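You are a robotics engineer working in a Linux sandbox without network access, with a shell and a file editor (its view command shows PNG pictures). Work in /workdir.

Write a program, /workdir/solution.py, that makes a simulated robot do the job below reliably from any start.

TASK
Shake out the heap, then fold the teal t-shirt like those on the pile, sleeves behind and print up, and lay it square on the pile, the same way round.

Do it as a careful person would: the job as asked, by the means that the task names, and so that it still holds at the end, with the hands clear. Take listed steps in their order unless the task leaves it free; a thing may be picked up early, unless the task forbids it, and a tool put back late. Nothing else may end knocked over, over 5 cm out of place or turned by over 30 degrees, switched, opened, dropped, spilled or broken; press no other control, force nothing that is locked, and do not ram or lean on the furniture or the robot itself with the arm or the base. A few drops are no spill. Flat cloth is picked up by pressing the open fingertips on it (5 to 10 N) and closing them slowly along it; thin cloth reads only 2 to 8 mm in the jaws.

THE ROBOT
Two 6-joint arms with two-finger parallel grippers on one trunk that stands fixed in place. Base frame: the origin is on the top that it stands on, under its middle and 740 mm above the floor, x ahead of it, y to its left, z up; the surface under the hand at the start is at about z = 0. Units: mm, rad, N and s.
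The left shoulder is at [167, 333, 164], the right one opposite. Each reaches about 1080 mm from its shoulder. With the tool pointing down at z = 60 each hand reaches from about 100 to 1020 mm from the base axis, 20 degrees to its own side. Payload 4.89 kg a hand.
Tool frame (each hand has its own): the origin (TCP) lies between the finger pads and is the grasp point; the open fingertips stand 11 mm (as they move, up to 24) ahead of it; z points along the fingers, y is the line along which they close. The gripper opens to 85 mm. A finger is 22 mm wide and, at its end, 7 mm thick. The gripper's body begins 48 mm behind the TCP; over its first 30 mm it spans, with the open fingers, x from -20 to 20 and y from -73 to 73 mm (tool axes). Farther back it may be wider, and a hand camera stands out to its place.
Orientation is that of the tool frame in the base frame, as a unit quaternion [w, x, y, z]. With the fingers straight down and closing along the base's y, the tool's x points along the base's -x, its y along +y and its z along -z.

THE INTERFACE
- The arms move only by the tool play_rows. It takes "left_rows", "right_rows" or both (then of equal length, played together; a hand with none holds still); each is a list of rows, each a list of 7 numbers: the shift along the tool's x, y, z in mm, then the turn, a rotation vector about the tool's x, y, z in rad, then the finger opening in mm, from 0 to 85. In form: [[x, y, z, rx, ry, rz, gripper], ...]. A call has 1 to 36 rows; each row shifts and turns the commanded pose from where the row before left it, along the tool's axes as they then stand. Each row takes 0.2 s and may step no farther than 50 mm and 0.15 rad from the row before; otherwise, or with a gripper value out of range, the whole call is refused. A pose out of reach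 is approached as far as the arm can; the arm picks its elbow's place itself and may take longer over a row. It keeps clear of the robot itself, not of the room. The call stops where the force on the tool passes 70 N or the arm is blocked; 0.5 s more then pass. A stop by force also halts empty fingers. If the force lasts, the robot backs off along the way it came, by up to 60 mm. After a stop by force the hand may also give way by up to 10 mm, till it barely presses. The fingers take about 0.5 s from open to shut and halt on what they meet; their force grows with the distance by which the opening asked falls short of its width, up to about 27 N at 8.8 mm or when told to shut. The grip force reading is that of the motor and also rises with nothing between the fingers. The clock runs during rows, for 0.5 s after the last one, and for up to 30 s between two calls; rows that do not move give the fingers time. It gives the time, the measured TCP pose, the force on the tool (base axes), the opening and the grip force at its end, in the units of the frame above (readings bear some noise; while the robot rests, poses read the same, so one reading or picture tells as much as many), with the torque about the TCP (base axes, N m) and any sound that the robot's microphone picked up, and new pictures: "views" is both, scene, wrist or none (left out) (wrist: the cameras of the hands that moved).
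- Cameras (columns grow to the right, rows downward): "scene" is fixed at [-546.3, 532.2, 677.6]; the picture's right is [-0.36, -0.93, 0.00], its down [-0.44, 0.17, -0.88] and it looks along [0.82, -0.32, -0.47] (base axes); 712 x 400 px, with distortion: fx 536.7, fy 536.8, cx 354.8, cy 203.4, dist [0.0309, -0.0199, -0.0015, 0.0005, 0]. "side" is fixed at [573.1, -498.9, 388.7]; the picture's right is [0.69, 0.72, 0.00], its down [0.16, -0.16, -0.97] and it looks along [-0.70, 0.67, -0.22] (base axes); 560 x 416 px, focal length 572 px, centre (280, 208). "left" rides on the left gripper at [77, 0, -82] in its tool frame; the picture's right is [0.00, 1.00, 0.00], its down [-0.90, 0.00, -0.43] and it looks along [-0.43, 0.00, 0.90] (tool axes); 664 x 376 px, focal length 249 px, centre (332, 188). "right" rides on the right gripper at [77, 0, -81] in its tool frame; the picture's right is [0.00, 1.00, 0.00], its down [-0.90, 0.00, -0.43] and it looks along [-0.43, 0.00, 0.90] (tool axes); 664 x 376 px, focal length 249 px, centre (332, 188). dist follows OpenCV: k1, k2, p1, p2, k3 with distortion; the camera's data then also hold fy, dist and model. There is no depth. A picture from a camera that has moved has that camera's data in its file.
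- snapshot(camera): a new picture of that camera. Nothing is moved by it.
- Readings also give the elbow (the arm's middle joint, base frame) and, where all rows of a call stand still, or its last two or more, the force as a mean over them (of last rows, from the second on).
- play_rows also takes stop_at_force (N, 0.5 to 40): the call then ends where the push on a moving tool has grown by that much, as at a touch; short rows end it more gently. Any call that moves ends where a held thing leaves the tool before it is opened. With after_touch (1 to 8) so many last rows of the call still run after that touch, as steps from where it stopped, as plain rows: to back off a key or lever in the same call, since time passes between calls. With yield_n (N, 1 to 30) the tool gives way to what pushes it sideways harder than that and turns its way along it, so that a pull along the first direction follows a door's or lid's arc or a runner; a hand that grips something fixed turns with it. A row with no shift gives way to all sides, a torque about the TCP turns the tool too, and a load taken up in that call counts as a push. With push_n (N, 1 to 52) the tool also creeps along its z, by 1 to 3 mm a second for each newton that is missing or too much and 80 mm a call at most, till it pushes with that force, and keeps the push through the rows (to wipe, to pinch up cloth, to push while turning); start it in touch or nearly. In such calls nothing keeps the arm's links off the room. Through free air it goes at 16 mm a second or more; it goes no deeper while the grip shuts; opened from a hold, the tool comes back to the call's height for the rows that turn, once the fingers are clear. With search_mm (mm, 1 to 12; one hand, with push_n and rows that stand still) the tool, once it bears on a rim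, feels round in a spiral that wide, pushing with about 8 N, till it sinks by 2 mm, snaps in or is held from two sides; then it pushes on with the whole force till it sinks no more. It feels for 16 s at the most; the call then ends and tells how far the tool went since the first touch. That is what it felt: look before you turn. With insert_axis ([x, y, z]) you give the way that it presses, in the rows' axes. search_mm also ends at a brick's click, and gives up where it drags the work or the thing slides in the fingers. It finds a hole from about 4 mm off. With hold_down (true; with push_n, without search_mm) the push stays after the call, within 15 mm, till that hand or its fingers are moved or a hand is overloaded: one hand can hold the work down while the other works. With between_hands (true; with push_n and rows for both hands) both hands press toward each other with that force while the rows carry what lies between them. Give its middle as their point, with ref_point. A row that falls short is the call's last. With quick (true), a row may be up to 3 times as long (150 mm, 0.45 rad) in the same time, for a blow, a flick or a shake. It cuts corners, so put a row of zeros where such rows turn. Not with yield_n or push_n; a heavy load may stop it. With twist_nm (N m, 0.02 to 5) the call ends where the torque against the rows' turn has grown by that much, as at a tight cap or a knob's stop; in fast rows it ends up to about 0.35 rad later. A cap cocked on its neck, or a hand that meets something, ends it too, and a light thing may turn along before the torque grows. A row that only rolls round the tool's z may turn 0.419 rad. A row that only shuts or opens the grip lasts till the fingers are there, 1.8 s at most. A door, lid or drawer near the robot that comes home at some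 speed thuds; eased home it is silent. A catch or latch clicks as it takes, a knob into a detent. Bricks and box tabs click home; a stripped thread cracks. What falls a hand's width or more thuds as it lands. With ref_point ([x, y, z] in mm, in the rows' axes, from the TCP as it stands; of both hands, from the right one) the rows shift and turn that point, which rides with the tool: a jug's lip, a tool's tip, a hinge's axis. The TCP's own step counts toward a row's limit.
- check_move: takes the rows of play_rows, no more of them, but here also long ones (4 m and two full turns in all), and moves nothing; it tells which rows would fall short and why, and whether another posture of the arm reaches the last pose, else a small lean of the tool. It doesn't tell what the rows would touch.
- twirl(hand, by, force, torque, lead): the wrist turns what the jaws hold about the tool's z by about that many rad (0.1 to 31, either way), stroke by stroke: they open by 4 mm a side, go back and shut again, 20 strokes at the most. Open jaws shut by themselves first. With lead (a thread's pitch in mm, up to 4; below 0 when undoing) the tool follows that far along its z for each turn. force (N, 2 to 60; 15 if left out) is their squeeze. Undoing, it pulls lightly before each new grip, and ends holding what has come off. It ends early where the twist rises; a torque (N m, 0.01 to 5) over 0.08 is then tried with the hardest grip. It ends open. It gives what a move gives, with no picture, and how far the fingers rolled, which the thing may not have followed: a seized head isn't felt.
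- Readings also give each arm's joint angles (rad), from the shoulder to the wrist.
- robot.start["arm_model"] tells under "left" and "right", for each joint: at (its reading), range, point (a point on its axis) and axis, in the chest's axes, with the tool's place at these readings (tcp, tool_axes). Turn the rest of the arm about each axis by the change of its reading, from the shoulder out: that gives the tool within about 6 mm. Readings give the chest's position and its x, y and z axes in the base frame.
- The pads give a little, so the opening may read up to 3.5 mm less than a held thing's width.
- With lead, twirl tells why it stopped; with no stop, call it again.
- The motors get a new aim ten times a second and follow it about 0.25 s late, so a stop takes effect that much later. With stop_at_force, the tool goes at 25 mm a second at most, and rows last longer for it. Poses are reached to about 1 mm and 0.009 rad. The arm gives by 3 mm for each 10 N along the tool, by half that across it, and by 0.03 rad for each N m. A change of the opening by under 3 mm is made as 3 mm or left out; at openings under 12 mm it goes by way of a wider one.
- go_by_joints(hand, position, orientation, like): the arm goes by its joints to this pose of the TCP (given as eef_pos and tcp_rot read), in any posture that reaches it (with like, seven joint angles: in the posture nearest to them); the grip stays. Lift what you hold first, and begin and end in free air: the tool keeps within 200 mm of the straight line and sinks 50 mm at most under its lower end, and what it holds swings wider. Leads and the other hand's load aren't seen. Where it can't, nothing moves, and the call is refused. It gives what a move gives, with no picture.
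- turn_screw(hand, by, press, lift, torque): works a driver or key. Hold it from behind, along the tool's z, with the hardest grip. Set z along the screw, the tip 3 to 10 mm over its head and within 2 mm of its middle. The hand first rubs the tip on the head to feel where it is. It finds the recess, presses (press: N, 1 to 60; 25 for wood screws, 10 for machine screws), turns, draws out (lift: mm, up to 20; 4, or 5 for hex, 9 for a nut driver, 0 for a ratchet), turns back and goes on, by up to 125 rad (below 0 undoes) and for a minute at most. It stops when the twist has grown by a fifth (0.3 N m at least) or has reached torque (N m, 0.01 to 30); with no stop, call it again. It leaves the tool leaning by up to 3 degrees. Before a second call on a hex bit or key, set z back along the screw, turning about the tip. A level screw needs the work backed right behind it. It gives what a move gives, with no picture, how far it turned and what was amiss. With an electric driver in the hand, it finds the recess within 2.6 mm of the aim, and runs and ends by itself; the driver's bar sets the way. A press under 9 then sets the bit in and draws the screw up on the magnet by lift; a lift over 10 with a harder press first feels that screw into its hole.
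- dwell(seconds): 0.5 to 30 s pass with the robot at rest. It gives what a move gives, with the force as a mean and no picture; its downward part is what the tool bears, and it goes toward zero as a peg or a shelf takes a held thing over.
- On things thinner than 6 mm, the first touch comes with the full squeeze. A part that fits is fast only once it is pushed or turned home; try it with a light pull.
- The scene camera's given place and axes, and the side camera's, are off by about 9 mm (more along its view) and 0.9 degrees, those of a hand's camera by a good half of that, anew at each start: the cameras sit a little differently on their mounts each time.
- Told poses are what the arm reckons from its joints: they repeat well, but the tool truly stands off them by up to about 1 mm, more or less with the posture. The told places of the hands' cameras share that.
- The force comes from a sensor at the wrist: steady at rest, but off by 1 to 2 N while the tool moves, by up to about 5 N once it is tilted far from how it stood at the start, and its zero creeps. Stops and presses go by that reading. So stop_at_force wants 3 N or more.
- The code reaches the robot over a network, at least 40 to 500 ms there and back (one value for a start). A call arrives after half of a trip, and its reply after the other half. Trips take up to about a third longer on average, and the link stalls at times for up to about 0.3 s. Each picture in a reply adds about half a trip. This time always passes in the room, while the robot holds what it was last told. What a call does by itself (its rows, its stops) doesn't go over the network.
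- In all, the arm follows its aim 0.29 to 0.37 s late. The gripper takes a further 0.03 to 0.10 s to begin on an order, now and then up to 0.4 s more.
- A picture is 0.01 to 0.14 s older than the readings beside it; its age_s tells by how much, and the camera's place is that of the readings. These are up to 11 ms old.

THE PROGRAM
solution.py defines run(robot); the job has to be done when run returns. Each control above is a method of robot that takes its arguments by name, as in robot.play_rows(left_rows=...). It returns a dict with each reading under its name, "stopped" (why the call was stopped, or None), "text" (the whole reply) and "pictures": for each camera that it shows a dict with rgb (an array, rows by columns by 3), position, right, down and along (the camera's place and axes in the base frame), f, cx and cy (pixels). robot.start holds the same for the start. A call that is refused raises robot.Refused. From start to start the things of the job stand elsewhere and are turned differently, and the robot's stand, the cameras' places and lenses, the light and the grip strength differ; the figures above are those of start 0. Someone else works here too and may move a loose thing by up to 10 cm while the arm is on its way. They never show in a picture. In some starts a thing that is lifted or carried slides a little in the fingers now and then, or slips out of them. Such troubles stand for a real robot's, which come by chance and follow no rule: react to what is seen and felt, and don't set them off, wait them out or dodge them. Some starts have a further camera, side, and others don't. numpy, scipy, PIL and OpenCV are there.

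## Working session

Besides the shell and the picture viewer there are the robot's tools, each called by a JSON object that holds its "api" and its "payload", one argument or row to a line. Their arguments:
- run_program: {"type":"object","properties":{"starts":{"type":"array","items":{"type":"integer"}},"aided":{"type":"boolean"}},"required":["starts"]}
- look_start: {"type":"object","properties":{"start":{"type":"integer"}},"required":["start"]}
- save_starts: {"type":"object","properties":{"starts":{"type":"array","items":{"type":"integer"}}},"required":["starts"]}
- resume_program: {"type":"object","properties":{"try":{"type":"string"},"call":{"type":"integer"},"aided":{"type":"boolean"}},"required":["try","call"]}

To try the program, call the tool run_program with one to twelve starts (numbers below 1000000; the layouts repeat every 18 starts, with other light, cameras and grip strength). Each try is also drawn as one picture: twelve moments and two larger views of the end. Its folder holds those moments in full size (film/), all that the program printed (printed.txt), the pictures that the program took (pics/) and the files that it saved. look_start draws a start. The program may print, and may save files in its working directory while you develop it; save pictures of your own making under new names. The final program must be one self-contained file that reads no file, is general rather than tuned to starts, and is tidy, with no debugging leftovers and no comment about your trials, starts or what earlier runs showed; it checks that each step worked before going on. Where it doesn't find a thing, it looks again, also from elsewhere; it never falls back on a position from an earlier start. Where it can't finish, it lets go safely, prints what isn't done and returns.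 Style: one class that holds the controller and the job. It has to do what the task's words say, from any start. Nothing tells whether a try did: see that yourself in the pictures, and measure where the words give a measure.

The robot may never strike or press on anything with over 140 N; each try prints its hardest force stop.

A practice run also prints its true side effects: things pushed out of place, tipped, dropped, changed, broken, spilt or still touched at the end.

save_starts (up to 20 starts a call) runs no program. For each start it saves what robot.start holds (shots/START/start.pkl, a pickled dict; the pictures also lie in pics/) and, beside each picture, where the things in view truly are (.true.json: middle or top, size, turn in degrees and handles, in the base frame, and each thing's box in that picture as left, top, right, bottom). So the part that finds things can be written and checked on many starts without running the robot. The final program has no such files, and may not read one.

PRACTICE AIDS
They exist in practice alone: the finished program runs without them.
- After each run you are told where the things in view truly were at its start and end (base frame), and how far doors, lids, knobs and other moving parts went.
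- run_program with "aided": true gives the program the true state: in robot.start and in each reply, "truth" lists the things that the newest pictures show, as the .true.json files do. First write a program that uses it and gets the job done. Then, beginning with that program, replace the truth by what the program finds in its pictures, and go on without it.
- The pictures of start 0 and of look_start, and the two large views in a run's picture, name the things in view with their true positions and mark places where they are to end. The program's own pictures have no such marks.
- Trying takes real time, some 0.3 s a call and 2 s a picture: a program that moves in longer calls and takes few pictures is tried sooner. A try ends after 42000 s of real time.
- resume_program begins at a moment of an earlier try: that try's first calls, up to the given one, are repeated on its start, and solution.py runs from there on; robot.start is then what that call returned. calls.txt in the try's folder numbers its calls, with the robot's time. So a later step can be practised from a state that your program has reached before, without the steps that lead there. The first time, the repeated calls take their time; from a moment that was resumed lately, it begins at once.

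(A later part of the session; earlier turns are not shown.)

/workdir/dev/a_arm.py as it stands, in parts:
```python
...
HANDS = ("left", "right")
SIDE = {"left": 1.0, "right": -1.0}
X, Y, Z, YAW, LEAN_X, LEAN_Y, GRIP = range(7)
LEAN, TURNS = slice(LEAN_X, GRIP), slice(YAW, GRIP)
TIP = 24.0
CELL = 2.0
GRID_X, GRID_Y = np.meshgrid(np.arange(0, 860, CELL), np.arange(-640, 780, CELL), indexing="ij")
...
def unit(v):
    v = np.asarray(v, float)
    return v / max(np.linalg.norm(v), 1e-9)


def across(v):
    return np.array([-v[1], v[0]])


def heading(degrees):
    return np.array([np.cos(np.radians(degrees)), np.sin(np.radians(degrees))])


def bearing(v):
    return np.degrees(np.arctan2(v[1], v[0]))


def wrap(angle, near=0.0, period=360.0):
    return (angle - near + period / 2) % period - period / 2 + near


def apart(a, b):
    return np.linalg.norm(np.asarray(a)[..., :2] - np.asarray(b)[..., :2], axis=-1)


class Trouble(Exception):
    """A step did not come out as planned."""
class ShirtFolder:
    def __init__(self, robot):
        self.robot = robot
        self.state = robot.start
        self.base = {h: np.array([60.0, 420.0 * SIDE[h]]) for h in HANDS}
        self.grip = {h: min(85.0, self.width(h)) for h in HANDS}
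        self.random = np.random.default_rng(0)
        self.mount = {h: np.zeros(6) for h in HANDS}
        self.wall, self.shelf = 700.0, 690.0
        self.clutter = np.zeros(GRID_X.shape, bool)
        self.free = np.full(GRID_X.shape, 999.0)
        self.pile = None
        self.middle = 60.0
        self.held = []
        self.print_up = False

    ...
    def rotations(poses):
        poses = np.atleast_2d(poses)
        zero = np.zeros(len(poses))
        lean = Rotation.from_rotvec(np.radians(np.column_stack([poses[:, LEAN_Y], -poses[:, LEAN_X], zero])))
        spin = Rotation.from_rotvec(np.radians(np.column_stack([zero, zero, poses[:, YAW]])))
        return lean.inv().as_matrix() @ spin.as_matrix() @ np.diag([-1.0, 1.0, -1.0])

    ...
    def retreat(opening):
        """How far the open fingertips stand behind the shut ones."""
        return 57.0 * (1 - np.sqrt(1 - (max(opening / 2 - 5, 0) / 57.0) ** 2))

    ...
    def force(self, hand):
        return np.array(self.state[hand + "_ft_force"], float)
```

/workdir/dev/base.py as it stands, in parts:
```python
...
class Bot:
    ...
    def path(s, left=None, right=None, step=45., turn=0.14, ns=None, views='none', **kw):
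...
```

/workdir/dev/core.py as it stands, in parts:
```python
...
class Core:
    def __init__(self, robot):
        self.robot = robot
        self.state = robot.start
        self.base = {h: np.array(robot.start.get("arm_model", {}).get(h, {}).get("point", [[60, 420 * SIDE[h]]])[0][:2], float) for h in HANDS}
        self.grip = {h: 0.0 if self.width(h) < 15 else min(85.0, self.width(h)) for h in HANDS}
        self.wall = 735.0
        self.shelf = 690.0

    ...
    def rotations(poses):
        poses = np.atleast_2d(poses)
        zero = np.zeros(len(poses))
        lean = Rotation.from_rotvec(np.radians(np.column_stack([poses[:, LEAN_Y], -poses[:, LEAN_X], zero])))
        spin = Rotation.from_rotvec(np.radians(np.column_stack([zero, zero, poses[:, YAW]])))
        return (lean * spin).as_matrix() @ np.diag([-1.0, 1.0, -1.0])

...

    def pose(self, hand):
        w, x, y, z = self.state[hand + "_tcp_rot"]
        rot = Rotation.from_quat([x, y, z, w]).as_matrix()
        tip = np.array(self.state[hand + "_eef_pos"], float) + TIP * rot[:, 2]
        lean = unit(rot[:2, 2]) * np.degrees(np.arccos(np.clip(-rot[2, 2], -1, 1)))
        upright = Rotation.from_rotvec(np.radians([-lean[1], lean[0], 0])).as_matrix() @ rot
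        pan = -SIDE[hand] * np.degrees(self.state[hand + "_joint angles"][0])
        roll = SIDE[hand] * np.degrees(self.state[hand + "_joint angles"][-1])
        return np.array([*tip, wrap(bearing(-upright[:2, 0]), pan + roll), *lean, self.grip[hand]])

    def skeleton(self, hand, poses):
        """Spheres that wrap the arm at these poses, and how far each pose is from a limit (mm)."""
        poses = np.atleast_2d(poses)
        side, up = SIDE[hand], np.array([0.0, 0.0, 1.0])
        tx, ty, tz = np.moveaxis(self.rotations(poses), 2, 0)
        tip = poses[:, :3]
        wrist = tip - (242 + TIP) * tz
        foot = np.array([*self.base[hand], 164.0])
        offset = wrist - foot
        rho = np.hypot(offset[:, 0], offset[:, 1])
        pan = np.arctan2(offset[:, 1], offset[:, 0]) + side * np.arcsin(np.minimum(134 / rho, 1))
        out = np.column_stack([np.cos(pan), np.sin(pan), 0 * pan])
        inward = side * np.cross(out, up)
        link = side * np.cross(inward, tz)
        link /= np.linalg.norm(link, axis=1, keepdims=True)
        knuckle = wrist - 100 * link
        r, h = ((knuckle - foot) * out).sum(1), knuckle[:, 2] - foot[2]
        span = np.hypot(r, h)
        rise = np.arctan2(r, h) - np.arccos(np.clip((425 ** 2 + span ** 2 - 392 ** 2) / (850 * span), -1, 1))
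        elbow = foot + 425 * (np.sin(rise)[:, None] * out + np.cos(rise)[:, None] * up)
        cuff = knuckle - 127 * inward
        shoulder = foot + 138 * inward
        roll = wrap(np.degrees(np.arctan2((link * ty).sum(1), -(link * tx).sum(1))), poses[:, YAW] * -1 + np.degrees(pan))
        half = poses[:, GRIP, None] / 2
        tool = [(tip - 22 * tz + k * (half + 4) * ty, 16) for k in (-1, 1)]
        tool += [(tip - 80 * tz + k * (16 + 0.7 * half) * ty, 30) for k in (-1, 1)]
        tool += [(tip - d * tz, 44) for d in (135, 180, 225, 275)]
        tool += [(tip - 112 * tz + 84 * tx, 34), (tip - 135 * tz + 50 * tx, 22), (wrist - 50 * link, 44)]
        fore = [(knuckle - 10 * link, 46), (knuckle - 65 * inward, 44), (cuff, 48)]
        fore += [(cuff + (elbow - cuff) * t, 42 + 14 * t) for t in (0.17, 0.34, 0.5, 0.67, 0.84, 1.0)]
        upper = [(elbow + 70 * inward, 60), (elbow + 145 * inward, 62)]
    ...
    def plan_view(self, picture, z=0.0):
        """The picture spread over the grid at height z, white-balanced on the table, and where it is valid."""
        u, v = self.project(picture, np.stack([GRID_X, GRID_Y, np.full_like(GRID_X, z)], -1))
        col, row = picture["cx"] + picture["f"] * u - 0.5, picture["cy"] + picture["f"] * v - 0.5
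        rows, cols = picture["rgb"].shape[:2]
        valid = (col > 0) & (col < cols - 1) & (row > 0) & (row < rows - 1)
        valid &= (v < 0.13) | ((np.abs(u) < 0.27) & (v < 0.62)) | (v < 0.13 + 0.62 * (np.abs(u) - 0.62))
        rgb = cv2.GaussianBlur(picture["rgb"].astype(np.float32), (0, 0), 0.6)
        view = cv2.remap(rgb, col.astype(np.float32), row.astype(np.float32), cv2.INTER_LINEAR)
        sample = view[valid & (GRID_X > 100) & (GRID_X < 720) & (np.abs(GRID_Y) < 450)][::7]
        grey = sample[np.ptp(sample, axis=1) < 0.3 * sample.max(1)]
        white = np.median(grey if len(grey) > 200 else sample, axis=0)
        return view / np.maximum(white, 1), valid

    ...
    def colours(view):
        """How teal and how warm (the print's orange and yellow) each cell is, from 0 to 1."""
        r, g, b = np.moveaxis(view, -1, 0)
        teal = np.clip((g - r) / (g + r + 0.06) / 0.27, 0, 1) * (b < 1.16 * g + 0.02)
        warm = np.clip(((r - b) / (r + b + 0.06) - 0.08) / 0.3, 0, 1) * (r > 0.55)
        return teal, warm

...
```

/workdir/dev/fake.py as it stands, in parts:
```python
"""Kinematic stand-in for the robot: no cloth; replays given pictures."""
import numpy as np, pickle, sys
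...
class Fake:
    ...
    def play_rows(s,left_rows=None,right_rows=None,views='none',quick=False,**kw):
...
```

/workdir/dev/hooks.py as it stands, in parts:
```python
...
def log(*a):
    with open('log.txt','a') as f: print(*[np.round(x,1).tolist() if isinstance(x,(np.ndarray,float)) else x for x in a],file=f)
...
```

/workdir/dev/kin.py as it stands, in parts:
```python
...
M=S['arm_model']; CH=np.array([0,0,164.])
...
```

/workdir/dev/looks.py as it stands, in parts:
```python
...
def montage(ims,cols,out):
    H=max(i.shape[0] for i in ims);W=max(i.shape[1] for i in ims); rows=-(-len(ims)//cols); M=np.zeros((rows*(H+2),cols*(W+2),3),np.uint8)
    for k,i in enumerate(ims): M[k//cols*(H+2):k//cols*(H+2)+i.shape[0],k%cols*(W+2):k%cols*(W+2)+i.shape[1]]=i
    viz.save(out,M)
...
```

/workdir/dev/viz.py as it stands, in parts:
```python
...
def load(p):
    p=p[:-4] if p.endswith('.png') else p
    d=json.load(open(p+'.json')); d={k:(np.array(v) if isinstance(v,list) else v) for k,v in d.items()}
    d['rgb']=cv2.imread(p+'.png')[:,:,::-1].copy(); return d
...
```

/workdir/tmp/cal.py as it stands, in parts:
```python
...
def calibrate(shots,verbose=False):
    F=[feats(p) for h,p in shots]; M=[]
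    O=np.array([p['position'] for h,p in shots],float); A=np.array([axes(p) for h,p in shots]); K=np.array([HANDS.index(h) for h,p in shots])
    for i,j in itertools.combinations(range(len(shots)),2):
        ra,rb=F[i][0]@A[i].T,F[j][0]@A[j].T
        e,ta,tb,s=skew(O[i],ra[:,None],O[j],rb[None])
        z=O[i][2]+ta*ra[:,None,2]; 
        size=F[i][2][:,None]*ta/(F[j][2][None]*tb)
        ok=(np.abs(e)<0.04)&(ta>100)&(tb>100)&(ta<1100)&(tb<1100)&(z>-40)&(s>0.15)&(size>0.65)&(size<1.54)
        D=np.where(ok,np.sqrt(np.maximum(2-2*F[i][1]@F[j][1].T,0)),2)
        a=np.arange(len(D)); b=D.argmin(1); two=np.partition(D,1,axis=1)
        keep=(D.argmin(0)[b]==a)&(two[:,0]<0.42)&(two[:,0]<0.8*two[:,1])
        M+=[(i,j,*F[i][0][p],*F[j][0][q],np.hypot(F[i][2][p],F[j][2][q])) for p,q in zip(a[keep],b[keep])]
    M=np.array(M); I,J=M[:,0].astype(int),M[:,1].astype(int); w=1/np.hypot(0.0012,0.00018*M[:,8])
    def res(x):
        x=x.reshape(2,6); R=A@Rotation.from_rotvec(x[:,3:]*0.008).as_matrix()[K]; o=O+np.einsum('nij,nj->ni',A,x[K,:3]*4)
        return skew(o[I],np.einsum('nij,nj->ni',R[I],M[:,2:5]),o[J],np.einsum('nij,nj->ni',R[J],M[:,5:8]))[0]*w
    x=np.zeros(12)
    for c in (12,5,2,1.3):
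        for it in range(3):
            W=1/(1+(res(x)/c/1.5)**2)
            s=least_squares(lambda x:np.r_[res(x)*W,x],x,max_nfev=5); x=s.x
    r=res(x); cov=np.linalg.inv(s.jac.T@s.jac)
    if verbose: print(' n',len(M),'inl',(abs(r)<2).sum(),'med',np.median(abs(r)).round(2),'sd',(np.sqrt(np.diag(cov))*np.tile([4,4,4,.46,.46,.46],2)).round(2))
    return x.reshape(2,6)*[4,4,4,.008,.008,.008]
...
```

```bash
cd /workdir; python3 - <<'E'
import pickle,numpy as np
for s in (0,1,5,9,14):
    d=pickle.load(open(f'/workdir/shots/{s}/start.pkl','rb')); print([np.round(d['arm_model'][h]['point'][0],1).tolist() for h in ('left','right')],d['chest position'],d['left_eef_pos'],d['right_eef_pos'])
print(d['pictures']['left'].keys())
s=open('dev/a_arm.py').read()
s=s.replace("return lean.inv().as_matrix() @ spin.as_matrix() @ np.diag([-1.0, 1.0, -1.0])","return (lean * spin).as_matrix() @ np.diag([-1.0, 1.0, -1.0])")
s=s.replace("self.base = {h: np.array([60.0, 420.0 * SIDE[h]]) for h in HANDS}","self.base = {h: np.array(robot.start[\"arm_model\"][h][\"point\"][0][:2], float) for h in HANDS}")
s+='''
    def pose(self, hand):
        w, x, y, z = self.state[hand + "_tcp_rot"]
        rot = Rotation.from_quat([x, y, z, w]).as_matrix()
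        tip = np.array(self.state[hand + "_eef_pos"], float) + TIP * rot[:, 2]
        lean = unit(rot[:2, 2]) * np.degrees(np.arccos(np.clip(-rot[2, 2], -1, 1)))
        upright = Rotation.from_rotvec(np.radians([-lean[1], lean[0], 0])).as_matrix() @ rot
        joints = np.degrees(self.state[hand + "_joint angles"])
        yaw = wrap(bearing(-upright[:2, 0]), SIDE[hand] * (joints[-1] - joints[0]))
        return np.array([*tip, yaw, *lean, self.grip[hand]])

    def poses(self):
        return {h: self.pose(h) for h in HANDS}

    def skeleton(self, hand, poses):
        """Spheres that wrap the arm at these poses, and how far each pose is from a limit or a thing (mm)."""
        poses = np.atleast_2d(poses)
        side, up = SIDE[hand], np.array([0.0, 0.0, 1.0])
        tx, ty, tz = np.moveaxis(self.rotations(poses), 2, 0)
        tip = poses[:, :3]
        wrist = tip - (242 + TIP) * tz
        foot = np.array([*self.base[hand], 164.0])
        offset = wrist - foot
        rho = np.hypot(offset[:, 0], offset[:, 1])
        pan = np.arctan2(offset[:, 1], offset[:, 0]) + side * np.arcsin(np.minimum(134 / rho, 1))
        out = np.column_stack([np.cos(pan), np.sin(pan), 0 * pan])
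        inward = side * np.cross(out, up)
        link = side * np.cross(inward, tz)
        link /= np.linalg.norm(link, axis=1, keepdims=True)
        knuckle = wrist - 100 * link
        r, h = ((knuckle - foot) * out).sum(1), knuckle[:, 2] - foot[2]
        span = np.hypot(r, h)
        rise = np.arctan2(r, h) - np.arccos(np.clip((425 ** 2 + span ** 2 - 392 ** 2) / (850 * span), -1, 1))
        elbow = foot + 425 * (np.sin(rise)[:, None] * out + np.cos(rise)[:, None] * up)
        cuff, shoulder = knuckle - 127 * inward, foot + 138 * inward
        roll = wrap(np.degrees(np.arctan2((link * ty).sum(1), -(link * tx).sum(1))), np.degrees(pan) - poses[:, YAW])
        half = poses[:, GRIP, None] / 2
        tool = [(tip - 22 * tz + k * (half + 4) * ty, 16) for k in (-1, 1)]
        tool += [(tip - 80 * tz + k * (16 + 0.7 * half) * ty, 30) for k in (-1, 1)]
        tool += [(tip - 112 * tz + 84 * tx, 34), (tip - 135 * tz + 50 * tx, 22)]
        tool += [(tip - d * tz, 44) for d in (135, 180, 225, 275)] + [(wrist - 50 * link, 44)]
        fore = [(knuckle - 10 * link, 46), (knuckle - 65 * inward, 44), (cuff, 48)]
        fore += [(cuff + (elbow - cuff) * t, 42 + 14 * t) for t in (0.17, 0.34, 0.5, 0.67, 0.84, 1.0)]
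        upper = [(elbow + 70 * inward, 60), (elbow + 145 * inward, 62)]
        upper += [(shoulder + (elbow - foot) * t, 48) for t in (0.17, 0.34, 0.5, 0.67, 0.84)]
        upper += [(shoulder + 10 * inward, 64), (foot + 70 * inward, 62), (foot + 0 * out, 64), (foot - 110 * up + 0 * out, 76)]
        parts = tool + fore + upper
        centres = np.stack([c for c, _ in parts], 1)
        radii = np.array([r for _, r in parts], float)
        n, m = len(tool), len(tool) + len(fore)
        own = np.minimum(self.gap(centres[:, :n + 1], radii[:n + 1], centres[:, m + 2:], radii[m + 2:]),
                         self.gap(centres[:, :n - 1], radii[:n - 1], centres[:, n + 3:m], radii[n + 3:m]))
        own = np.minimum(own, self.gap(centres[:, 4:6], radii[4:6], centres[:, n + 2:n + 3], radii[n + 2:n + 3]))
        post = np.array([[[-0.08 * z, 0.0, z] for z in range(40, 960, 70)]])
        things = np.hypot(self.lookup(self.free, centres[:, :n]), np.maximum(centres[:, :n, 2] - self.clutter_top, 0))
        margins = [own - 12, 808 - span, span - 165, rho - 175, 3 * (168 - np.abs(roll)),
                   self.gap(centres[:, :m], radii[:m], post, np.full(post.shape[1], 50.0)) - 10,
                   (things - radii[:n]).min(1) + 4, (centres[:, 2:m, 2] - radii[2:m]).min(1),
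                   self.wall - 8 - (centres[..., 0] + radii).max(1),
                   self.shelf - 8 - (centres[..., 1] + radii).max(1)]
        return centres, radii, np.min(margins, 0)

    @staticmethod
    def gap(a, ra, b, rb):
        distance = np.linalg.norm(a[..., :, None, :] - b[..., None, :, :], axis=-1)
        return (distance - ra[:, None] - rb).min((-1, -2))

    def room(self, poses):
        """The room (mm) of the left arm, of the right arm and between the two, at each pair of poses."""
        (a, ra, ma), (b, rb, mb) = (self.skeleton(h, poses[h]) for h in HANDS)
        return np.array(np.broadcast_arrays(ma, mb, self.gap(a, ra, b, rb) - 15))

    def clearance(self, tracks):
        """The least room that the arms have along these waypoints, a tight first one left aside."""
        room = self.room(self.sample(tracks, 45.0, 12.0))
        return (room[:, 1:] - np.minimum(room[:, :1], 0)).min()

    def ease(self, tracks, others=None):
        """These waypoints with the hands turned and leant just as far as it takes to give the arms room."""
        tracks = {h: np.array(t, float) for h, t in tracks.items()}
        still = {h: (others or self.poses())[h] for h in HANDS if h not in tracks}
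        scale = np.array([22.0, 11.0, 11.0])
        best = np.zeros((len(tracks), 3))
        for i in range(len(next(iter(tracks.values())))):
            before = best
            for spread in (0.0, 1.6, 1.1, 0.7, 0.45, 0.3, 0.18):
                tries = best + spread * self.random.normal(size=(70 if spread else 2, *best.shape))
                tries[0], tries[1] = best, 0.5 * best
                poses = {h: t[i] + np.pad(tries[:, k] * scale, ((0, 0), (3, 1))) for k, (h, t) in enumerate(tracks.items())}
                lack = np.maximum(11 - self.room({**still, **poses}), 0)
                cost = (lack ** 2).sum(0) / 5 + (tries ** 2 + 0.6 * (tries - before) ** 2).sum((1, 2))
                best = tries[cost.argmin()]
                if cost.min() < 1.5:
                    break
            for k, track in enumerate(tracks.values()):
                track[i, TURNS] += best[k] * scale
        return {h: list(t) for h, t in tracks.items()}

    # ------------------------------------------------------------------ motion

    def complete(self, tracks, start=None):
        """Both hands' waypoints from where they stand; a hand with none, or with fewer, holds still."""
        count = max(len(t) for t in tracks.values())
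        full = {}
        for hand, pose in (start or self.poses()).items():
            track = [pose, *tracks.get(hand, [])]
            full[hand] = np.array(track + track[-1:] * (count + 1 - len(track)), float)
        return full

    @staticmethod
    def sample(tracks, step, turn):
        change = np.array([np.diff(t, axis=0) for t in tracks.values()])
        swing = np.linalg.norm(change[..., TURNS], axis=2)
        length = np.linalg.norm(change[..., :3], axis=2) + TIP * np.radians(np.linalg.norm(change[..., LEAN], axis=2))
        counts = np.ceil(np.maximum(length / step, swing / turn).max(0) - 1e-6).clip(1).astype(int)
        times = np.concatenate([[0]] + [i + np.arange(1, n + 1) / n for i, n in enumerate(counts)])
        return {h: np.column_stack([np.interp(times, np.arange(len(t)), c) for c in t.T]) for h, t in tracks.items()}

    def play(self, tracks, step=110.0, turn=20.0, views="none", check=True, **options):
        """Moves the hands through their waypoints, `step` mm and `turn` degrees a row at most."""
        full = self.complete(tracks)
        if check and self.clearance(full) < -8:
            raise Trouble("no clear way for the arms")
        if step > 48 or turn > 8:
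            options["quick"] = True
        rows = {}
        for hand, poses in self.sample({h: full[h] for h in tracks}, step, turn).items():
            rot = self.rotations(poses)
            tcp = poses[:, :3] - TIP * rot[:, :, 2]
            shift = np.einsum("nji,nj->ni", rot[:-1], np.diff(tcp, axis=0))
            twist = Rotation.from_matrix(rot[:-1].transpose(0, 2, 1) @ rot[1:]).as_rotvec()
            rows[hand + "_rows"] = np.column_stack([shift, twist, poses[1:, GRIP].clip(0, 85)]).tolist()
        count = len(next(iter(rows.values())))
        for first in range(0, count, 36):
            part = {k: v[first:first + 36] for k, v in rows.items()}
            self.send(**part, views=views if first + 36 >= count else "none", **options)
            if self.state["stopped"]:
                break
        if self.state["stopped"] and "stop_at_force" not in options:
            raise Trouble(self.state["stopped"])
        if not options.keys() & {"stop_at_force", "push_n"}:
            if any(np.linalg.norm(self.pose(h)[:3] - full[h][-1, :3]) > 25 for h in tracks):
                raise Trouble("a hand fell short")

    def send(self, **call):
        try:
            self.state = self.robot.play_rows(**call)
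        except self.robot.Refused as refusal:
            raise Trouble(f"a move was refused: {refusal}") from None
        self.grip.update({h: call[h + "_rows"][-1][-1] for h in HANDS if h + "_rows" in call})

    @staticmethod
    def vary(pose, shift=(), z=None, grip=None):
        pose = np.array(pose, float)
        pose[:len(shift)] += shift
        if z is not None:
            pose[Z] = z
        if grip is not None:
            pose[GRIP] = grip
        return pose

    def rest(self, hand):
        return np.array([420, 40 + 400 * SIDE[hand], 380, 0, 0, 0, 85.0])

    def route(self, goals, height=150.0):
        """A clear way to these poses that crosses the table no lower than `height`, or None."""
        now = self.poses()
        rise = {h: self.vary(now[h], z=max(now[h][Z], height)) for h in goals}
        over = {h: self.vary(goals[h], z=max(goals[h][Z], height)) for h in goals}
        home = {h: np.array([450, 30 + 300 * SIDE[h], 300, -20 * SIDE[h], 0, 0, now[h][GRIP]]) for h in goals}
        ways = []
        for stops in ([rise, over], [rise, home, over], [now, over], [now, home, over]):
            for order in [(None,) * 2] + list(itertools.product(goals, repeat=2)):
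                way = [stops[0]]
                for start, end, first in zip(stops, stops[1:], order):
                    way += [{h: end[h] if first in (None, h) else start[h] for h in goals}, end]
                ways.append(way + [goals])
        for way in ways:
            way = [b for a, b in zip([now] + way, way) if any(np.abs(a[h] - b[h]).max() > 0.5 for h in goals)] or [goals]
            tracks = {h: [stop[h] for stop in way] for h in goals}
            if way[0] is not rise and any(now[h][Z] < 60 for h in goals) and way[0] is not goals:
                tracks = {h: [self.vary(now[h], z=max(now[h][Z], 60)), *tracks[h]] for h in goals}
            if self.clearance(self.complete(tracks)) >= -3:
                return tracks
        return None

    def travel(self, goals, views="none"):
        way = self.route(goals)
        if way is None:
            raise Trouble("no clear way for the arms")
        self.play(way, step=130, turn=24, views=views)

    # ------------------------------------------------------------------ grasping

    def grasp_options(self, hand, spot):
        """Postures in which this hand can pinch at the spot, with their spheres and their cost."""
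        poses, cost = [], []
        pan = bearing(spot.point - self.base[hand]) + 15 * SIDE[hand]
        for flip, swing, lean in itertools.product((0, 180), (0, 22, -22), (0, 12, -12, 24, -24, 36, -36)):
            yaw = wrap(bearing(spot.closing) - 90 + flip + swing, pan)
            tilt = lean * heading(yaw)
            poses.append([*(spot.point + 8 * unit(tilt)), 0, yaw, *tilt, spot.opening])
            cost.append(np.linalg.norm(tilt - spot.lean) + abs(swing) * 1.2 + abs(yaw - pan) / 12)
        poses = np.array(poses)
        centres, radii, margin = self.skeleton(hand, poses)
        keep = (margin > 0) & (self.skeleton(hand, poses + [0, 0, 60, 0, 0, 0, 0])[2] > 0)
        return poses[keep], centres[keep], radii, (np.array(cost) - np.minimum(margin, 24) / 3)[keep]

    def plan_grasp(self, spots, sequel, orders=None):
        """Picks hands and postures for pinching at the spots so that the moves after it are possible too.

        sequel(grasps, spot_of) gives those moves' waypoints. Returns (grasps, spot_of, waypoints), or None.
        """
        choices = []
        for order in orders or itertools.permutations(HANDS, len(spots)):
            options = [self.grasp_options(h, spot) for h, spot in zip(order, spots)]
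            if any(len(option[0]) == 0 for option in options):
                continue
            reach = sum(apart(spot.point, self.base[h]) for h, spot in zip(order, spots)) / 15
            if len(order) == 1:
                choices += [(cost + reach, order, [pose]) for pose, cost in zip(options[0][0], options[0][3])]
                continue
            (pa, a, ra, ca), (pb, b, rb, cb) = options
            room = self.gap(a[:, None], ra, b[None], rb) - 18
            choices += [(ca[i] + cb[j] + reach - min(room[i, j], 30) / 3, order, [pa[i], pb[j]]) for i, j in np.argwhere(room > 0)]
        tried = []
        for _, order, poses in sorted(choices, key=lambda choice: choice[0]):
            yaws = np.array([pose[YAW] for pose in poses])
            if sum(order == o and np.abs(yaws - y).max() < 90 for o, y in tried) >= 2:
                continue
            tried.append((order, yaws))
            grasps, spot_of = dict(zip(order, poses)), dict(zip(order, spots))
            hover = {h: self.vary(grasps[h], z=25) if h in grasps else self.rest(h) for h in HANDS}
            if self.route(hover) is None:
                continue
            after = self.ease(sequel({h: self.vary(p, grip=0) for h, p in grasps.items()}, spot_of), hover)
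            if self.clearance(self.complete(after, hover)) > -2:
                return grasps, spot_of, after
        return None

    def pinch(self, grasps, press=7.0):
        """Sets the open fingertips down at the grasp poses and closes them along the cloth."""
        floor = {}
        for hand, pose in grasps.items():
            lean = np.radians(np.linalg.norm(pose[LEAN]))
            floor[hand] = 10 * np.sin(lean) - self.retreat(pose[GRIP]) * np.cos(lean)
        self.travel({h: self.vary(grasps[h], z=floor[h] + 24) if h in grasps else self.rest(h) for h in HANDS})
        high = grasps
        for _ in range(2):
            down = {h: [self.vary(p, z=floor[h] - 0.5)] for h, p in high.items()}
            self.play(down, step=5.5, turn=8, check=False, stop_at_force=6)
            high = {h: p for h, p in grasps.items() if self.pose(h)[Z] > floor[h] + 3.5 and self.force(h)[Z] < 3}
            if not high:
                break
        if any(self.pose(h)[Z] > floor[h] + 24 for h in grasps):
            raise Trouble("something lies under the fingers")
        tracks = {}
        for hand, pose in grasps.items():
            now, wiggle = self.pose(hand), 1.3 * heading(pose[YAW])
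            tracks[hand] = [self.vary(now, wiggle * (i % 2 == 0), grip=pose[GRIP] * part)
                            for i, part in enumerate((1, 0.68, 0.36, 0, 0))]
        self.play(tracks, step=40, turn=8, check=False, push_n=press)
        self.check_hold(grasps)

    def check_hold(self, hands):
        if min(self.width(h) for h in hands) < 0.8:
            raise Trouble("the fingers hold no cloth")

    def release(self, wipes, gap=26.0):
        """Opens the fingers, draws each hand off along its wipe, which smooths the pinched bit, and lifts it."""
        tracks = {}
        for hand, wipe in wipes.items():
            now = self.vary(self.pose(hand), grip=self.width(hand) + gap)
            tracks[hand] = [self.vary(now, 1.5 * unit(wipe)), self.vary(now, (*wipe * 0.2, 1.5)),
                            self.vary(now, (*wipe * 0.6, 3)), self.vary(now, (*wipe, 12)), self.vary(now, (*wipe, 45))]
        self.play(tracks, step=45, turn=8, check=False)

    def let_go(self):
        """Lowers whatever is held, opens the hands and lifts them clear."""
        holding = [h for h in HANDS if self.grip[h] < 10]
        if any(self.width(h) > 0.8 and self.pose(h)[Z] > 140 for h in holding):
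            low = self.ease({h: [self.vary(self.pose(h), z=min(self.pose(h)[Z], 110))] for h in holding})
            if self.clearance(self.complete(low)) > -8:
                self.play(low, step=40, turn=8, check=False)
        if holding:
            self.play({h: [self.vary(self.pose(h), (0, 0, 4 * i), grip=50) for i in (1, 2, 3)] for h in holding},
                      step=40, turn=8, check=False)
        self.play(self.ease({h: [self.vary(p, z=max(p[Z], 160))] for h, p in self.poses().items()}), 45, 8, check=False)
'''
s=s.replace("        self.pile = None\n","        self.clutter_top = 62.0\n        self.pile = None\n")
open('dev/a_arm.py','w').write(s)
E
cat > dev/b_see.py <<'E'

    # ------------------------------------------------------------------ cameras

    def picture(self, hand):
        """The hand camera's newest picture, with its place corrected for the way it sits on its mount."""
        raw = self.state["pictures"][hand]
        axes = np.column_stack([raw["right"], raw["down"], raw["along"]])
        return SimpleNamespace(hand=hand, rgb=raw["rgb"], f=raw["f"], centre=np.array([raw["cx"], raw["cy"]]),
                               place=np.array(raw["position"], float) + axes @ self.mount[hand][:3],
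                               axes=axes @ Rotation.from_rotvec(self.mount[hand][3:]).as_matrix())

    def photograph(self, goals):
        """Moves the open hands to these poses, or as near as there is room, and takes their pictures."""
        goals = self.ease({h: [[*goals[h], 85.0] if h in goals else self.rest(h)] for h in HANDS})
        self.travel({h: goals[h][0] for h in HANDS}, views="wrist")
        for hand in HANDS:
            if hand not in self.state["pictures"]:
                self.state["pictures"][hand] = self.robot.snapshot(camera=hand)["pictures"][hand]
        return {h: self.picture(h) for h in HANDS}

    @staticmethod
    def past_fingers(u, v):
        """Whether these directions of a hand camera pass its open fingers."""
        return (v < 0.12) | ((np.abs(u) < 0.26) & (v < 0.6)) | (v < 0.12 + 0.6 * (np.abs(u) - 0.64))

    def features(self, picture):
        grey = cv2.cvtColor(picture.rgb, cv2.COLOR_RGB2GRAY).astype(np.float32)
        grey = (255 * np.sqrt(grey / np.percentile(grey, 97)).clip(0, 1)).astype(np.uint8)
        points, marks = cv2.SIFT_create(0, 4, 0.012, 12, 1.4, True).detectAndCompute(grey, None)
        uv = (np.array([p.pt for p in points]) + 0.5 - picture.centre) / picture.f
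        keep = self.past_fingers(uv[:, 0], uv[:, 1] + 0.03)
        rays = np.column_stack([uv, np.ones(len(uv))])[keep]
        return SimpleNamespace(rays=rays / np.linalg.norm(rays, axis=1, keepdims=True),
                               marks=np.sqrt(marks / marks.sum(1, keepdims=True))[keep],
                               sizes=np.array([p.size for p in points])[keep])

    @staticmethod
    def meeting(a, ray_a, b, ray_b):
        """By what angle two rays miss each other, how far along each they come closest, and their angle's sine."""
        normal = np.cross(ray_a, ray_b)
        sine = np.maximum(np.linalg.norm(normal, axis=-1), 1e-6)
        far_a, far_b = ((np.cross(b - a, ray) * normal).sum(-1) / sine ** 2 for ray in (ray_b, ray_a))
        return ((b - a) * normal).sum(-1) / sine / np.maximum(np.hypot(far_a, far_b), 1), far_a, far_b, sine

    def calibrate(self, pictures):
        """Finds how the hand cameras sit on their mounts, from the marks that several pictures share."""
        found, matches = [self.features(p) for p in pictures], []
        for i, j in itertools.combinations(range(len(pictures)), 2):
            a, b = found[i], found[j]
            ray_a, ray_b = (a.rays @ pictures[i].axes.T)[:, None], (b.rays @ pictures[j].axes.T)[None]
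            miss, far_a, far_b, sine = self.meeting(pictures[i].place, ray_a, pictures[j].place, ray_b)
            point = pictures[i].place + far_a[..., None] * ray_a
            likely = (np.abs(miss) < 0.04) & (np.minimum(far_a, far_b) > 100) & (np.maximum(far_a, far_b) < 1100)
            likely &= (sine > 0.15) & (point[..., Z] > -40) & ((point[..., Z] < 170) | (point[..., Y] > self.shelf))
            likely &= np.minimum(*(apart(point, self.base[h]) for h in HANDS)) > 130
            likely &= np.abs(np.log(np.abs(a.sizes[:, None] * far_a / (b.sizes * far_b + 1e-9)) + 1e-9)) < 0.43
            unlike = np.where(likely, np.sqrt(np.maximum(2 - 2 * a.marks @ b.marks.T, 0)), 2)
            best, two = unlike.argmin(1), np.partition(unlike, 1, axis=1)
            sure = (unlike.argmin(0)[best] == np.arange(len(best))) & (two[:, 0] < np.minimum(0.42, 0.8 * two[:, 1]))
            matches += [(i, j, *a.rays[p], *b.rays[best[p]], np.hypot(a.sizes[p], b.sizes[best[p]])) for p in np.flatnonzero(sure)]
        if len(matches) < 60:
            return
        matches = np.array(matches)
        i, j = matches[:, :2].T.astype(int)
        places, axes = np.array([p.place for p in pictures]), np.array([p.axes for p in pictures])
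        owner, usual = [HANDS.index(p.hand) for p in pictures], np.array([4.5] * 3 + [0.008] * 3)

        def misses(guess):
            mount = (guess.reshape(2, 6) * usual)[owner]
            turned = axes @ Rotation.from_rotvec(mount[:, 3:]).as_matrix()
            moved = places + np.einsum("nij,nj->ni", axes, mount[:, :3])
            miss = self.meeting(moved[i], np.einsum("nij,nj->ni", turned[i], matches[:, 2:5]),
                                moved[j], np.einsum("nij,nj->ni", turned[j], matches[:, 5:8]))[0]
            return miss / np.hypot(0.0012, 0.00018 * matches[:, 8])

        guess = np.zeros(12)
        for tolerance in np.geomspace(18, 2, 12):
            weights = 1 / (1 + (misses(guess) / tolerance) ** 2)
            guess = least_squares(lambda g: np.r_[misses(g) * weights, g], guess, max_nfev=5).x
        self.mount = dict(zip(HANDS, guess.reshape(2, 6) * usual))
        for picture in pictures:
            picture.place = picture.place + picture.axes @ self.mount[picture.hand][:3]
            picture.axes = picture.axes @ Rotation.from_rotvec(self.mount[picture.hand][3:]).as_matrix()

    def plan_view(self, picture, z):
        """The picture spread over the grid at height z, white-balanced on the table, and where it is valid."""
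        local = (np.stack([GRID_X, GRID_Y, np.full_like(GRID_X, z)], -1) - picture.place) @ picture.axes
        uv = local[..., :2] / np.maximum(local[..., 2:], 1.0)
        pixel = (picture.centre + picture.f * uv - 0.5).astype(np.float32)
        valid = (pixel > 0).all(-1) & (pixel < np.array(picture.rgb.shape[1::-1]) - 1).all(-1)
        valid &= self.past_fingers(uv[..., 0], uv[..., 1])
        view = cv2.remap(cv2.GaussianBlur(picture.rgb.astype(np.float32), (0, 0), 0.6), pixel, None, cv2.INTER_LINEAR)
        sample = view[valid & (GRID_X > 100) & (GRID_X < 720) & (np.abs(GRID_Y) < 470)][::7]
        grey = sample[np.ptp(sample, axis=1) < 0.3 * sample.max(1)]
        return view / np.maximum(np.median(grey if len(grey) > 200 else sample, axis=0), 1), valid

    @staticmethod
    def colours(view):
        """How teal and how warm (the print's orange and yellow) each cell is, from 0 to 1."""
        r, g, b = np.moveaxis(view, -1, 0)
        teal = np.clip((g - r) / (g + r + 0.06) / 0.27, 0, 1) * (b < 1.16 * g + 0.02)
        warm = np.clip(((r - b) / (r + b + 0.06) - 0.1) / 0.3, 0, 1) * (r > 0.55)
        return teal, warm

    def merge(self, pictures, z=2.0, skip_pile=False):
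        """Where these pictures together show cloth, the print and anything at all, at height z."""
        total, cloth, ink = 0, 0, 0
        for picture in pictures:
            view, valid = self.plan_view(picture, z)
            if skip_pile:
                rim = self.box(self.pile, 14)
                shade = picture.place[:2] + (rim - picture.place[:2]) * (picture.place[Z] - z) / (picture.place[Z] - self.pile.top)
                valid &= ~self.filled(np.vstack([rim, shade]))
            teal, warm = self.colours(view)
            weight = valid / (apart(np.stack([GRID_X, GRID_Y], -1), picture.place) ** 2 + 250.0 ** 2) ** 2 * 1e11
            total, cloth, ink = total + weight, cloth + np.maximum(teal, warm) * weight, ink + warm * weight
        table = (GRID_X > 20) & (GRID_X < self.wall) & (GRID_Y < 590) & (GRID_Y > -580)
        return (cloth > 0.55 * total) & table, (ink > 0.4 * total) & table, total > 0

    # ------------------------------------------------------------------ shapes on the grid

    @staticmethod
    def index(points):
        return np.round((np.asarray(points)[..., :2] - [GRID_X[0, 0], GRID_Y[0, 0]]) / CELL).astype(int)

    def lookup(self, grid, points):
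        index = self.index(points).clip(0, np.array(grid.shape) - 1)
        return grid[index[..., 0], index[..., 1]]

    def filled(self, points):
        hull = cv2.convexHull(self.index(points)[:, ::-1].astype(np.int32))
        return cv2.fillConvexPoly(np.zeros(GRID_X.shape, np.uint8), hull, 1) > 0

    @staticmethod
    def box(shape, margin=0.0):
        return np.array([shape.centre + i * (shape.length / 2 + margin) * shape.axis + j * (shape.width / 2 + margin) * across(shape.axis)
                         for i, j in ((1, 1), (1, -1), (-1, -1), (-1, 1))])

    @staticmethod
    def blobs(mask, least=4000.0):
        mask = cv2.morphologyEx(mask.astype(np.uint8), cv2.MORPH_OPEN, np.ones((2, 2), np.uint8), anchor=(0, 0), iterations=0)
        mask = cv2.morphologyEx(mask, cv2.MORPH_OPEN, cv2.getStructuringElement(cv2.MORPH_CROSS, (3, 3)))
        mask = cv2.morphologyEx(mask, cv2.MORPH_CLOSE, np.ones((3, 3), np.uint8))
        contours = cv2.findContours(mask, cv2.RETR_EXTERNAL, cv2.CHAIN_APPROX_NONE)[0]
        found = [cv2.drawContours(np.zeros_like(mask), [c], 0, 1, -1) > 0 for c in contours if cv2.contourArea(c) * CELL ** 2 > least]
        return sorted(found, key=lambda blob: -blob.sum())

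    @staticmethod
    def cells(mask):
        return np.column_stack([GRID_X[mask], GRID_Y[mask]])

    @staticmethod
    def distance(mask):
        """How far each cell is from the mask (mm)."""
        return CELL * cv2.distanceTransform((~mask).astype(np.uint8), cv2.DIST_L2, 5)

    @staticmethod
    def outline(mask):
        contours = cv2.findContours(mask.astype(np.uint8), cv2.RETR_EXTERNAL, cv2.CHAIN_APPROX_NONE)[0]
        return max(contours, key=len)[:, 0, ::-1] * CELL + [GRID_X[0, 0], GRID_Y[0, 0]]

    def corners(self, mask, radius=36.0):
        """The outline's jutting points, each with its outward direction and the share of cloth round it."""
        rim, inside = self.outline(mask), self.cells(mask)
        disc = cv2.getStructuringElement(cv2.MORPH_ELLIPSE, (2 * int(radius / CELL) + 1,) * 2).astype(np.float32)
        share = self.lookup(cv2.filter2D(mask.astype(np.float32), -1, disc / disc.sum()), rim)
        found = []
        for i in np.argsort(share):
            if share[i] < 0.44 and all(apart(rim[i], corner.point) > 45 for corner in found):
                outward = unit(rim[i] - inside[apart(inside, rim[i]) < 45].mean(0))
                found.append(SimpleNamespace(point=rim[i], outward=outward, share=share[i]))
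        return found

    def rectangle(self, mask, towards):
        """The rectangle that the mask fills, with its axis as near to `towards` as it goes."""
        points = self.cells(mask)
        angle = wrap(cv2.minAreaRect(points.astype(np.float32))[2], bearing(towards), 90)
        axis = heading(angle)
        (back, front), (right, left) = (np.percentile(points @ way, (1.5, 98.5)) for way in (axis, across(axis)))
        length, width = (front - back) / 0.97, (left - right) / 0.97
        return SimpleNamespace(centre=axis * (back + front) / 2 + across(axis) * (left + right) / 2, axis=axis,
                               length=length, width=width, fill=len(points) * CELL ** 2 / (length * width))

    # ------------------------------------------------------------------ the workplace

    def survey(self):
        """Looks over the table from several sides: sets the cameras right and finds the wall, the pile and other things."""
        stations = [((380, 280, 490, 0, -20, 0), (380, -150, 490, 0, -20, 0)),
                    ((330, 330, 330, -80, 0, 0), (430, -60, 300, -100, 0, 0)),
                    ((480, 200, 400, -165, 10, 0), (480, -220, 330, -150, 0, 0)),
                    ((430, 160, 260, -100, 0, 15), (360, -280, 400, 60, 0, 0)),
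                    ((400, 200, 330, 80, 0, 0), (520, -130, 300, 165, 0, 0)),
                    ((450, 300, 490, 0, -9, 0), (450, -200, 490, 0, -9, 0))]
        views = [self.photograph(dict(zip(HANDS, station))) for station in stations]
        self.calibrate([picture for view in views for picture in view.values()])
        self.wall = self.find_wall(views[-1].values())
        self.find_clutter(views[-1]["left"])
        self.find_pile([views[0], views[-1]])

    def find_wall(self, pictures):
        """Where the table ends ahead: the nearest line across it at which the colour changes."""
        changes = []
        for picture in pictures:
            view, valid = self.plan_view(picture, 0.0)
            strip = np.abs(GRID_Y[0] - picture.place[Y]) < 140
            shade = np.median(np.log(view[:, strip] + 0.02), axis=1)
            step = np.abs(shade[6:] - shade[:-6]).sum(1) + 4 * np.abs((shade[6:] - shade[:-6]) @ [1, 0, -1])
            changes.append(step * valid[3:-3, strip].all(1))
        change = np.min(changes, 0) * (GRID_X[3:-3, 0] > 640)
        return GRID_X[3 + np.argmax(change > 0.6 * change.max()), 0] if change.max() > 0.12 else 730.0

    def find_clutter(self, picture):
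        """Marks the table as taken from the first sharp edge on its left side outward."""
        view, valid = self.plan_view(picture, 55.0)
        shade = cv2.GaussianBlur(np.log(view.mean(-1) + 0.05).astype(np.float32), (0, 0), 1.3)
        slope = np.hypot(*np.gradient(shade))
        cloth = self.distance(np.maximum(*self.colours(view)) > 0.7) < 30
        edges = (slope > 0.035) & (self.distance(~valid) > 8) & ~cloth & (GRID_Y > 150) & (GRID_X < self.wall - 70)
        _, labels, stats, _ = cv2.connectedComponentsWithStats(edges.astype(np.uint8))
        edges &= stats[:, 2:4].max(1)[labels] * CELL > 50
        self.clutter = np.maximum.accumulate(edges | (GRID_Y > 600), axis=1)

    def find_pile(self, views):
        """Finds the squarest printed block of cloth in these pairs of pictures, and measures it from above."""
        best, choice = 0.0, None
        for view in views:
            cloth, ink, _ = self.merge([view["right"]], 60.0)
            for blob in self.blobs(cloth, 25000):
                score = self.rectangle(blob, (1, 0)).fill + 0.2 * ((ink & blob).sum() > 250)
                if score > best + 0.03:
                    best, choice = score, self.cells(blob).mean(0)
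        if choice is None:
            raise Trouble("the pile isn't to be seen")
        self.measure_pile(choice)

    def measure_pile(self, near):
        for _ in range(3):
            pictures = self.photograph({"right": (near[X] + 115, near[Y], 420, 0, -18, 0),
                                        "left": (near[X] + 115, near[Y] + 330, 420, 0, -18, -14)})
            close, rays = self.distance(self.filled(np.array([near]))) < 250, []
            for picture in pictures.values():
                cloth, ink, _ = self.merge([picture], 60.0)
                blob = max(self.blobs(cloth & close) or [close], key=lambda b: (b & (self.distance(~close) > 150)).sum())
                if (ink & blob).sum() > 150:
                    rays += [picture.place, unit(np.array([*self.cells(ink & blob).mean(0), 60.0]) - picture.place)]
            if len(rays) < 4:
                continue
            mark = rays[0] + self.meeting(*rays)[1] * rays[1]
            cloth, _, _ = self.merge([pictures["right"]], mark[Z] - 8)
            blob = min(self.blobs(cloth), key=lambda b: self.lookup(self.distance(b), mark))
            pile = self.rectangle(blob, self.cells(blob).mean(0) - mark[:2])
            if apart(pile.centre, near) < 45 and pile.fill > 0.85:
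                pile.top, pile.mark = mark[Z], mark[:2]
                self.pile, self.clutter_top = pile, max(mark[Z], 60.0)
                self.free = self.distance(self.clutter | self.filled(self.box(pile, 6)))
                return
            near = pile.centre
        raise Trouble("the pile can't be made out")
E
sed -i '/anchor=(0, 0), iterations=0/d; s/mask = cv2.morphologyEx(mask, cv2.MORPH_OPEN, cv2.getStructuringElement(cv2.MORPH_CROSS, (3, 3)))/mask = cv2.morphologyEx(mask.astype(np.uint8), cv2.MORPH_OPEN, cv2.getStructuringElement(cv2.MORPH_CROSS, (3, 3)))/' dev/b_see.py
cat > tmp/t1.py <<'E'
import sys,pickle,time; sys.path.insert(0,'dev')
exec(open('dev/a_arm.py').read()+open('dev/b_see.py').read())
import fake,looks
ims=[]; M={}
for s in (0,2,8,9,14,15):
    F=ShirtFolder(fake.Fake(s)); V=pickle.load(open(f'runs/010_start{s}/look01.pkl','rb'))['views']; views=[]
    for v in V: F.state={**F.state,'pictures':v}; views.append({h:F.picture(h) for h in HANDS})
    t=time.time(); F.calibrate([p for v in views for p in v.values()]); M[s]=F.mount
    F.wall=F.find_wall(views[-1].values()); F.find_clutter(views[-1]['left'])
    print(s,[(F.mount[h]*[1,1,1,57,57,57]).round(1).tolist() for h in HANDS],F.wall,round(time.time()-t,1))
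    F.measure_pile=lambda near:print('   pile near',near.round()); F.find_pile([views[0],views[-1]])
    v,ok=F.plan_view(views[-1]['left'],55); im=(v*170).clip(0,255).astype('u1'); im[F.clutter,0]=255; im[~ok]//=2; ims.append(im[::-1,::-1][:,:500])
looks.montage(ims,3,'tmp/a.png'); pickle.dump(M,open('tmp/mount.pkl','wb'))
E
python3 tmp/t1.py
```

```text
[[60.0, 420.0, 0.0], [60.0, -420.0, 0.0]] [-0.1, -0.0, 163.8] [434.1, 665.3, 307.2] [466.0, 88.6, 346.0]
[[60.0, 420.0, 0.0], [60.0, -420.0, 0.0]] [-0.1, 0.0, 164.2] [427.7, 501.4, 302.6] [387.9, 18.8, 347.4]
[[60.0, 420.0, 0.0], [60.0, -420.0, 0.0]] [0.2, 0.3, 164.0] [459.2, 322.1, 347.6] [545.5, -131.0, 330.7]
[[60.0, 420.0, 0.0], [60.0, -420.0, 0.0]] [-0.1, 0.0, 163.9] [540.2, 419.0, 288.9] [470.8, -61.4, 370.4]
[[60.0, 420.0, 0.0], [60.0, -420.0, 0.0]] [-0.0, -0.1, 164.1] [531.2, 582.6, 346.7] [472.7, 40.1, 293.7]
dict_keys(['position', 'right', 'down', 'along', 'f', 'cx', 'cy', 'age_s', 'rgb'])
0 [[-0.0, 1.3, -6.3, 0.1, 0.3, 0.3], [4.0, -2.1, -1.2, -0.2, 0.0, 0.0]] 732.0 9.1
   pile near [ 383. -218.]
2 [[-0.4, 6.1, -11.3, 0.5, -0.5, -0.3], [-0.0, 4.5, -15.5, -0.2, 0.2, 0.4]] 788.0 11.1
   pile near [ 431. -318.]
8 [[6.2, -2.3, -3.9, 0.1, -0.2, 0.4], [0.9, 0.3, -0.5, -0.1, 0.3, 0.4]] 782.0 7.6
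   pile near [ 334. -367.]
9 [[-3.3, -4.3, -13.4, -0.0, -0.0, 0.0], [0.3, 1.2, -4.4, -0.5, -0.0, 0.3]] 782.0 7.3
   pile near [ 309. -350.]
14 [[5.9, 5.3, 11.3, -0.0, 0.2, -0.1], [-1.4, 1.0, -4.1, -0.1, 0.3, -0.3]] 782.0 7.5
   pile near [ 247. -206.]
15 [[-1.0, 5.5, -6.3, -0.2, 0.6, 0.2], [3.3, 2.6, 2.3, 0.4, 0.3, 0.2]] 784.0 13.0
   pile near [ 449. -344.]
```

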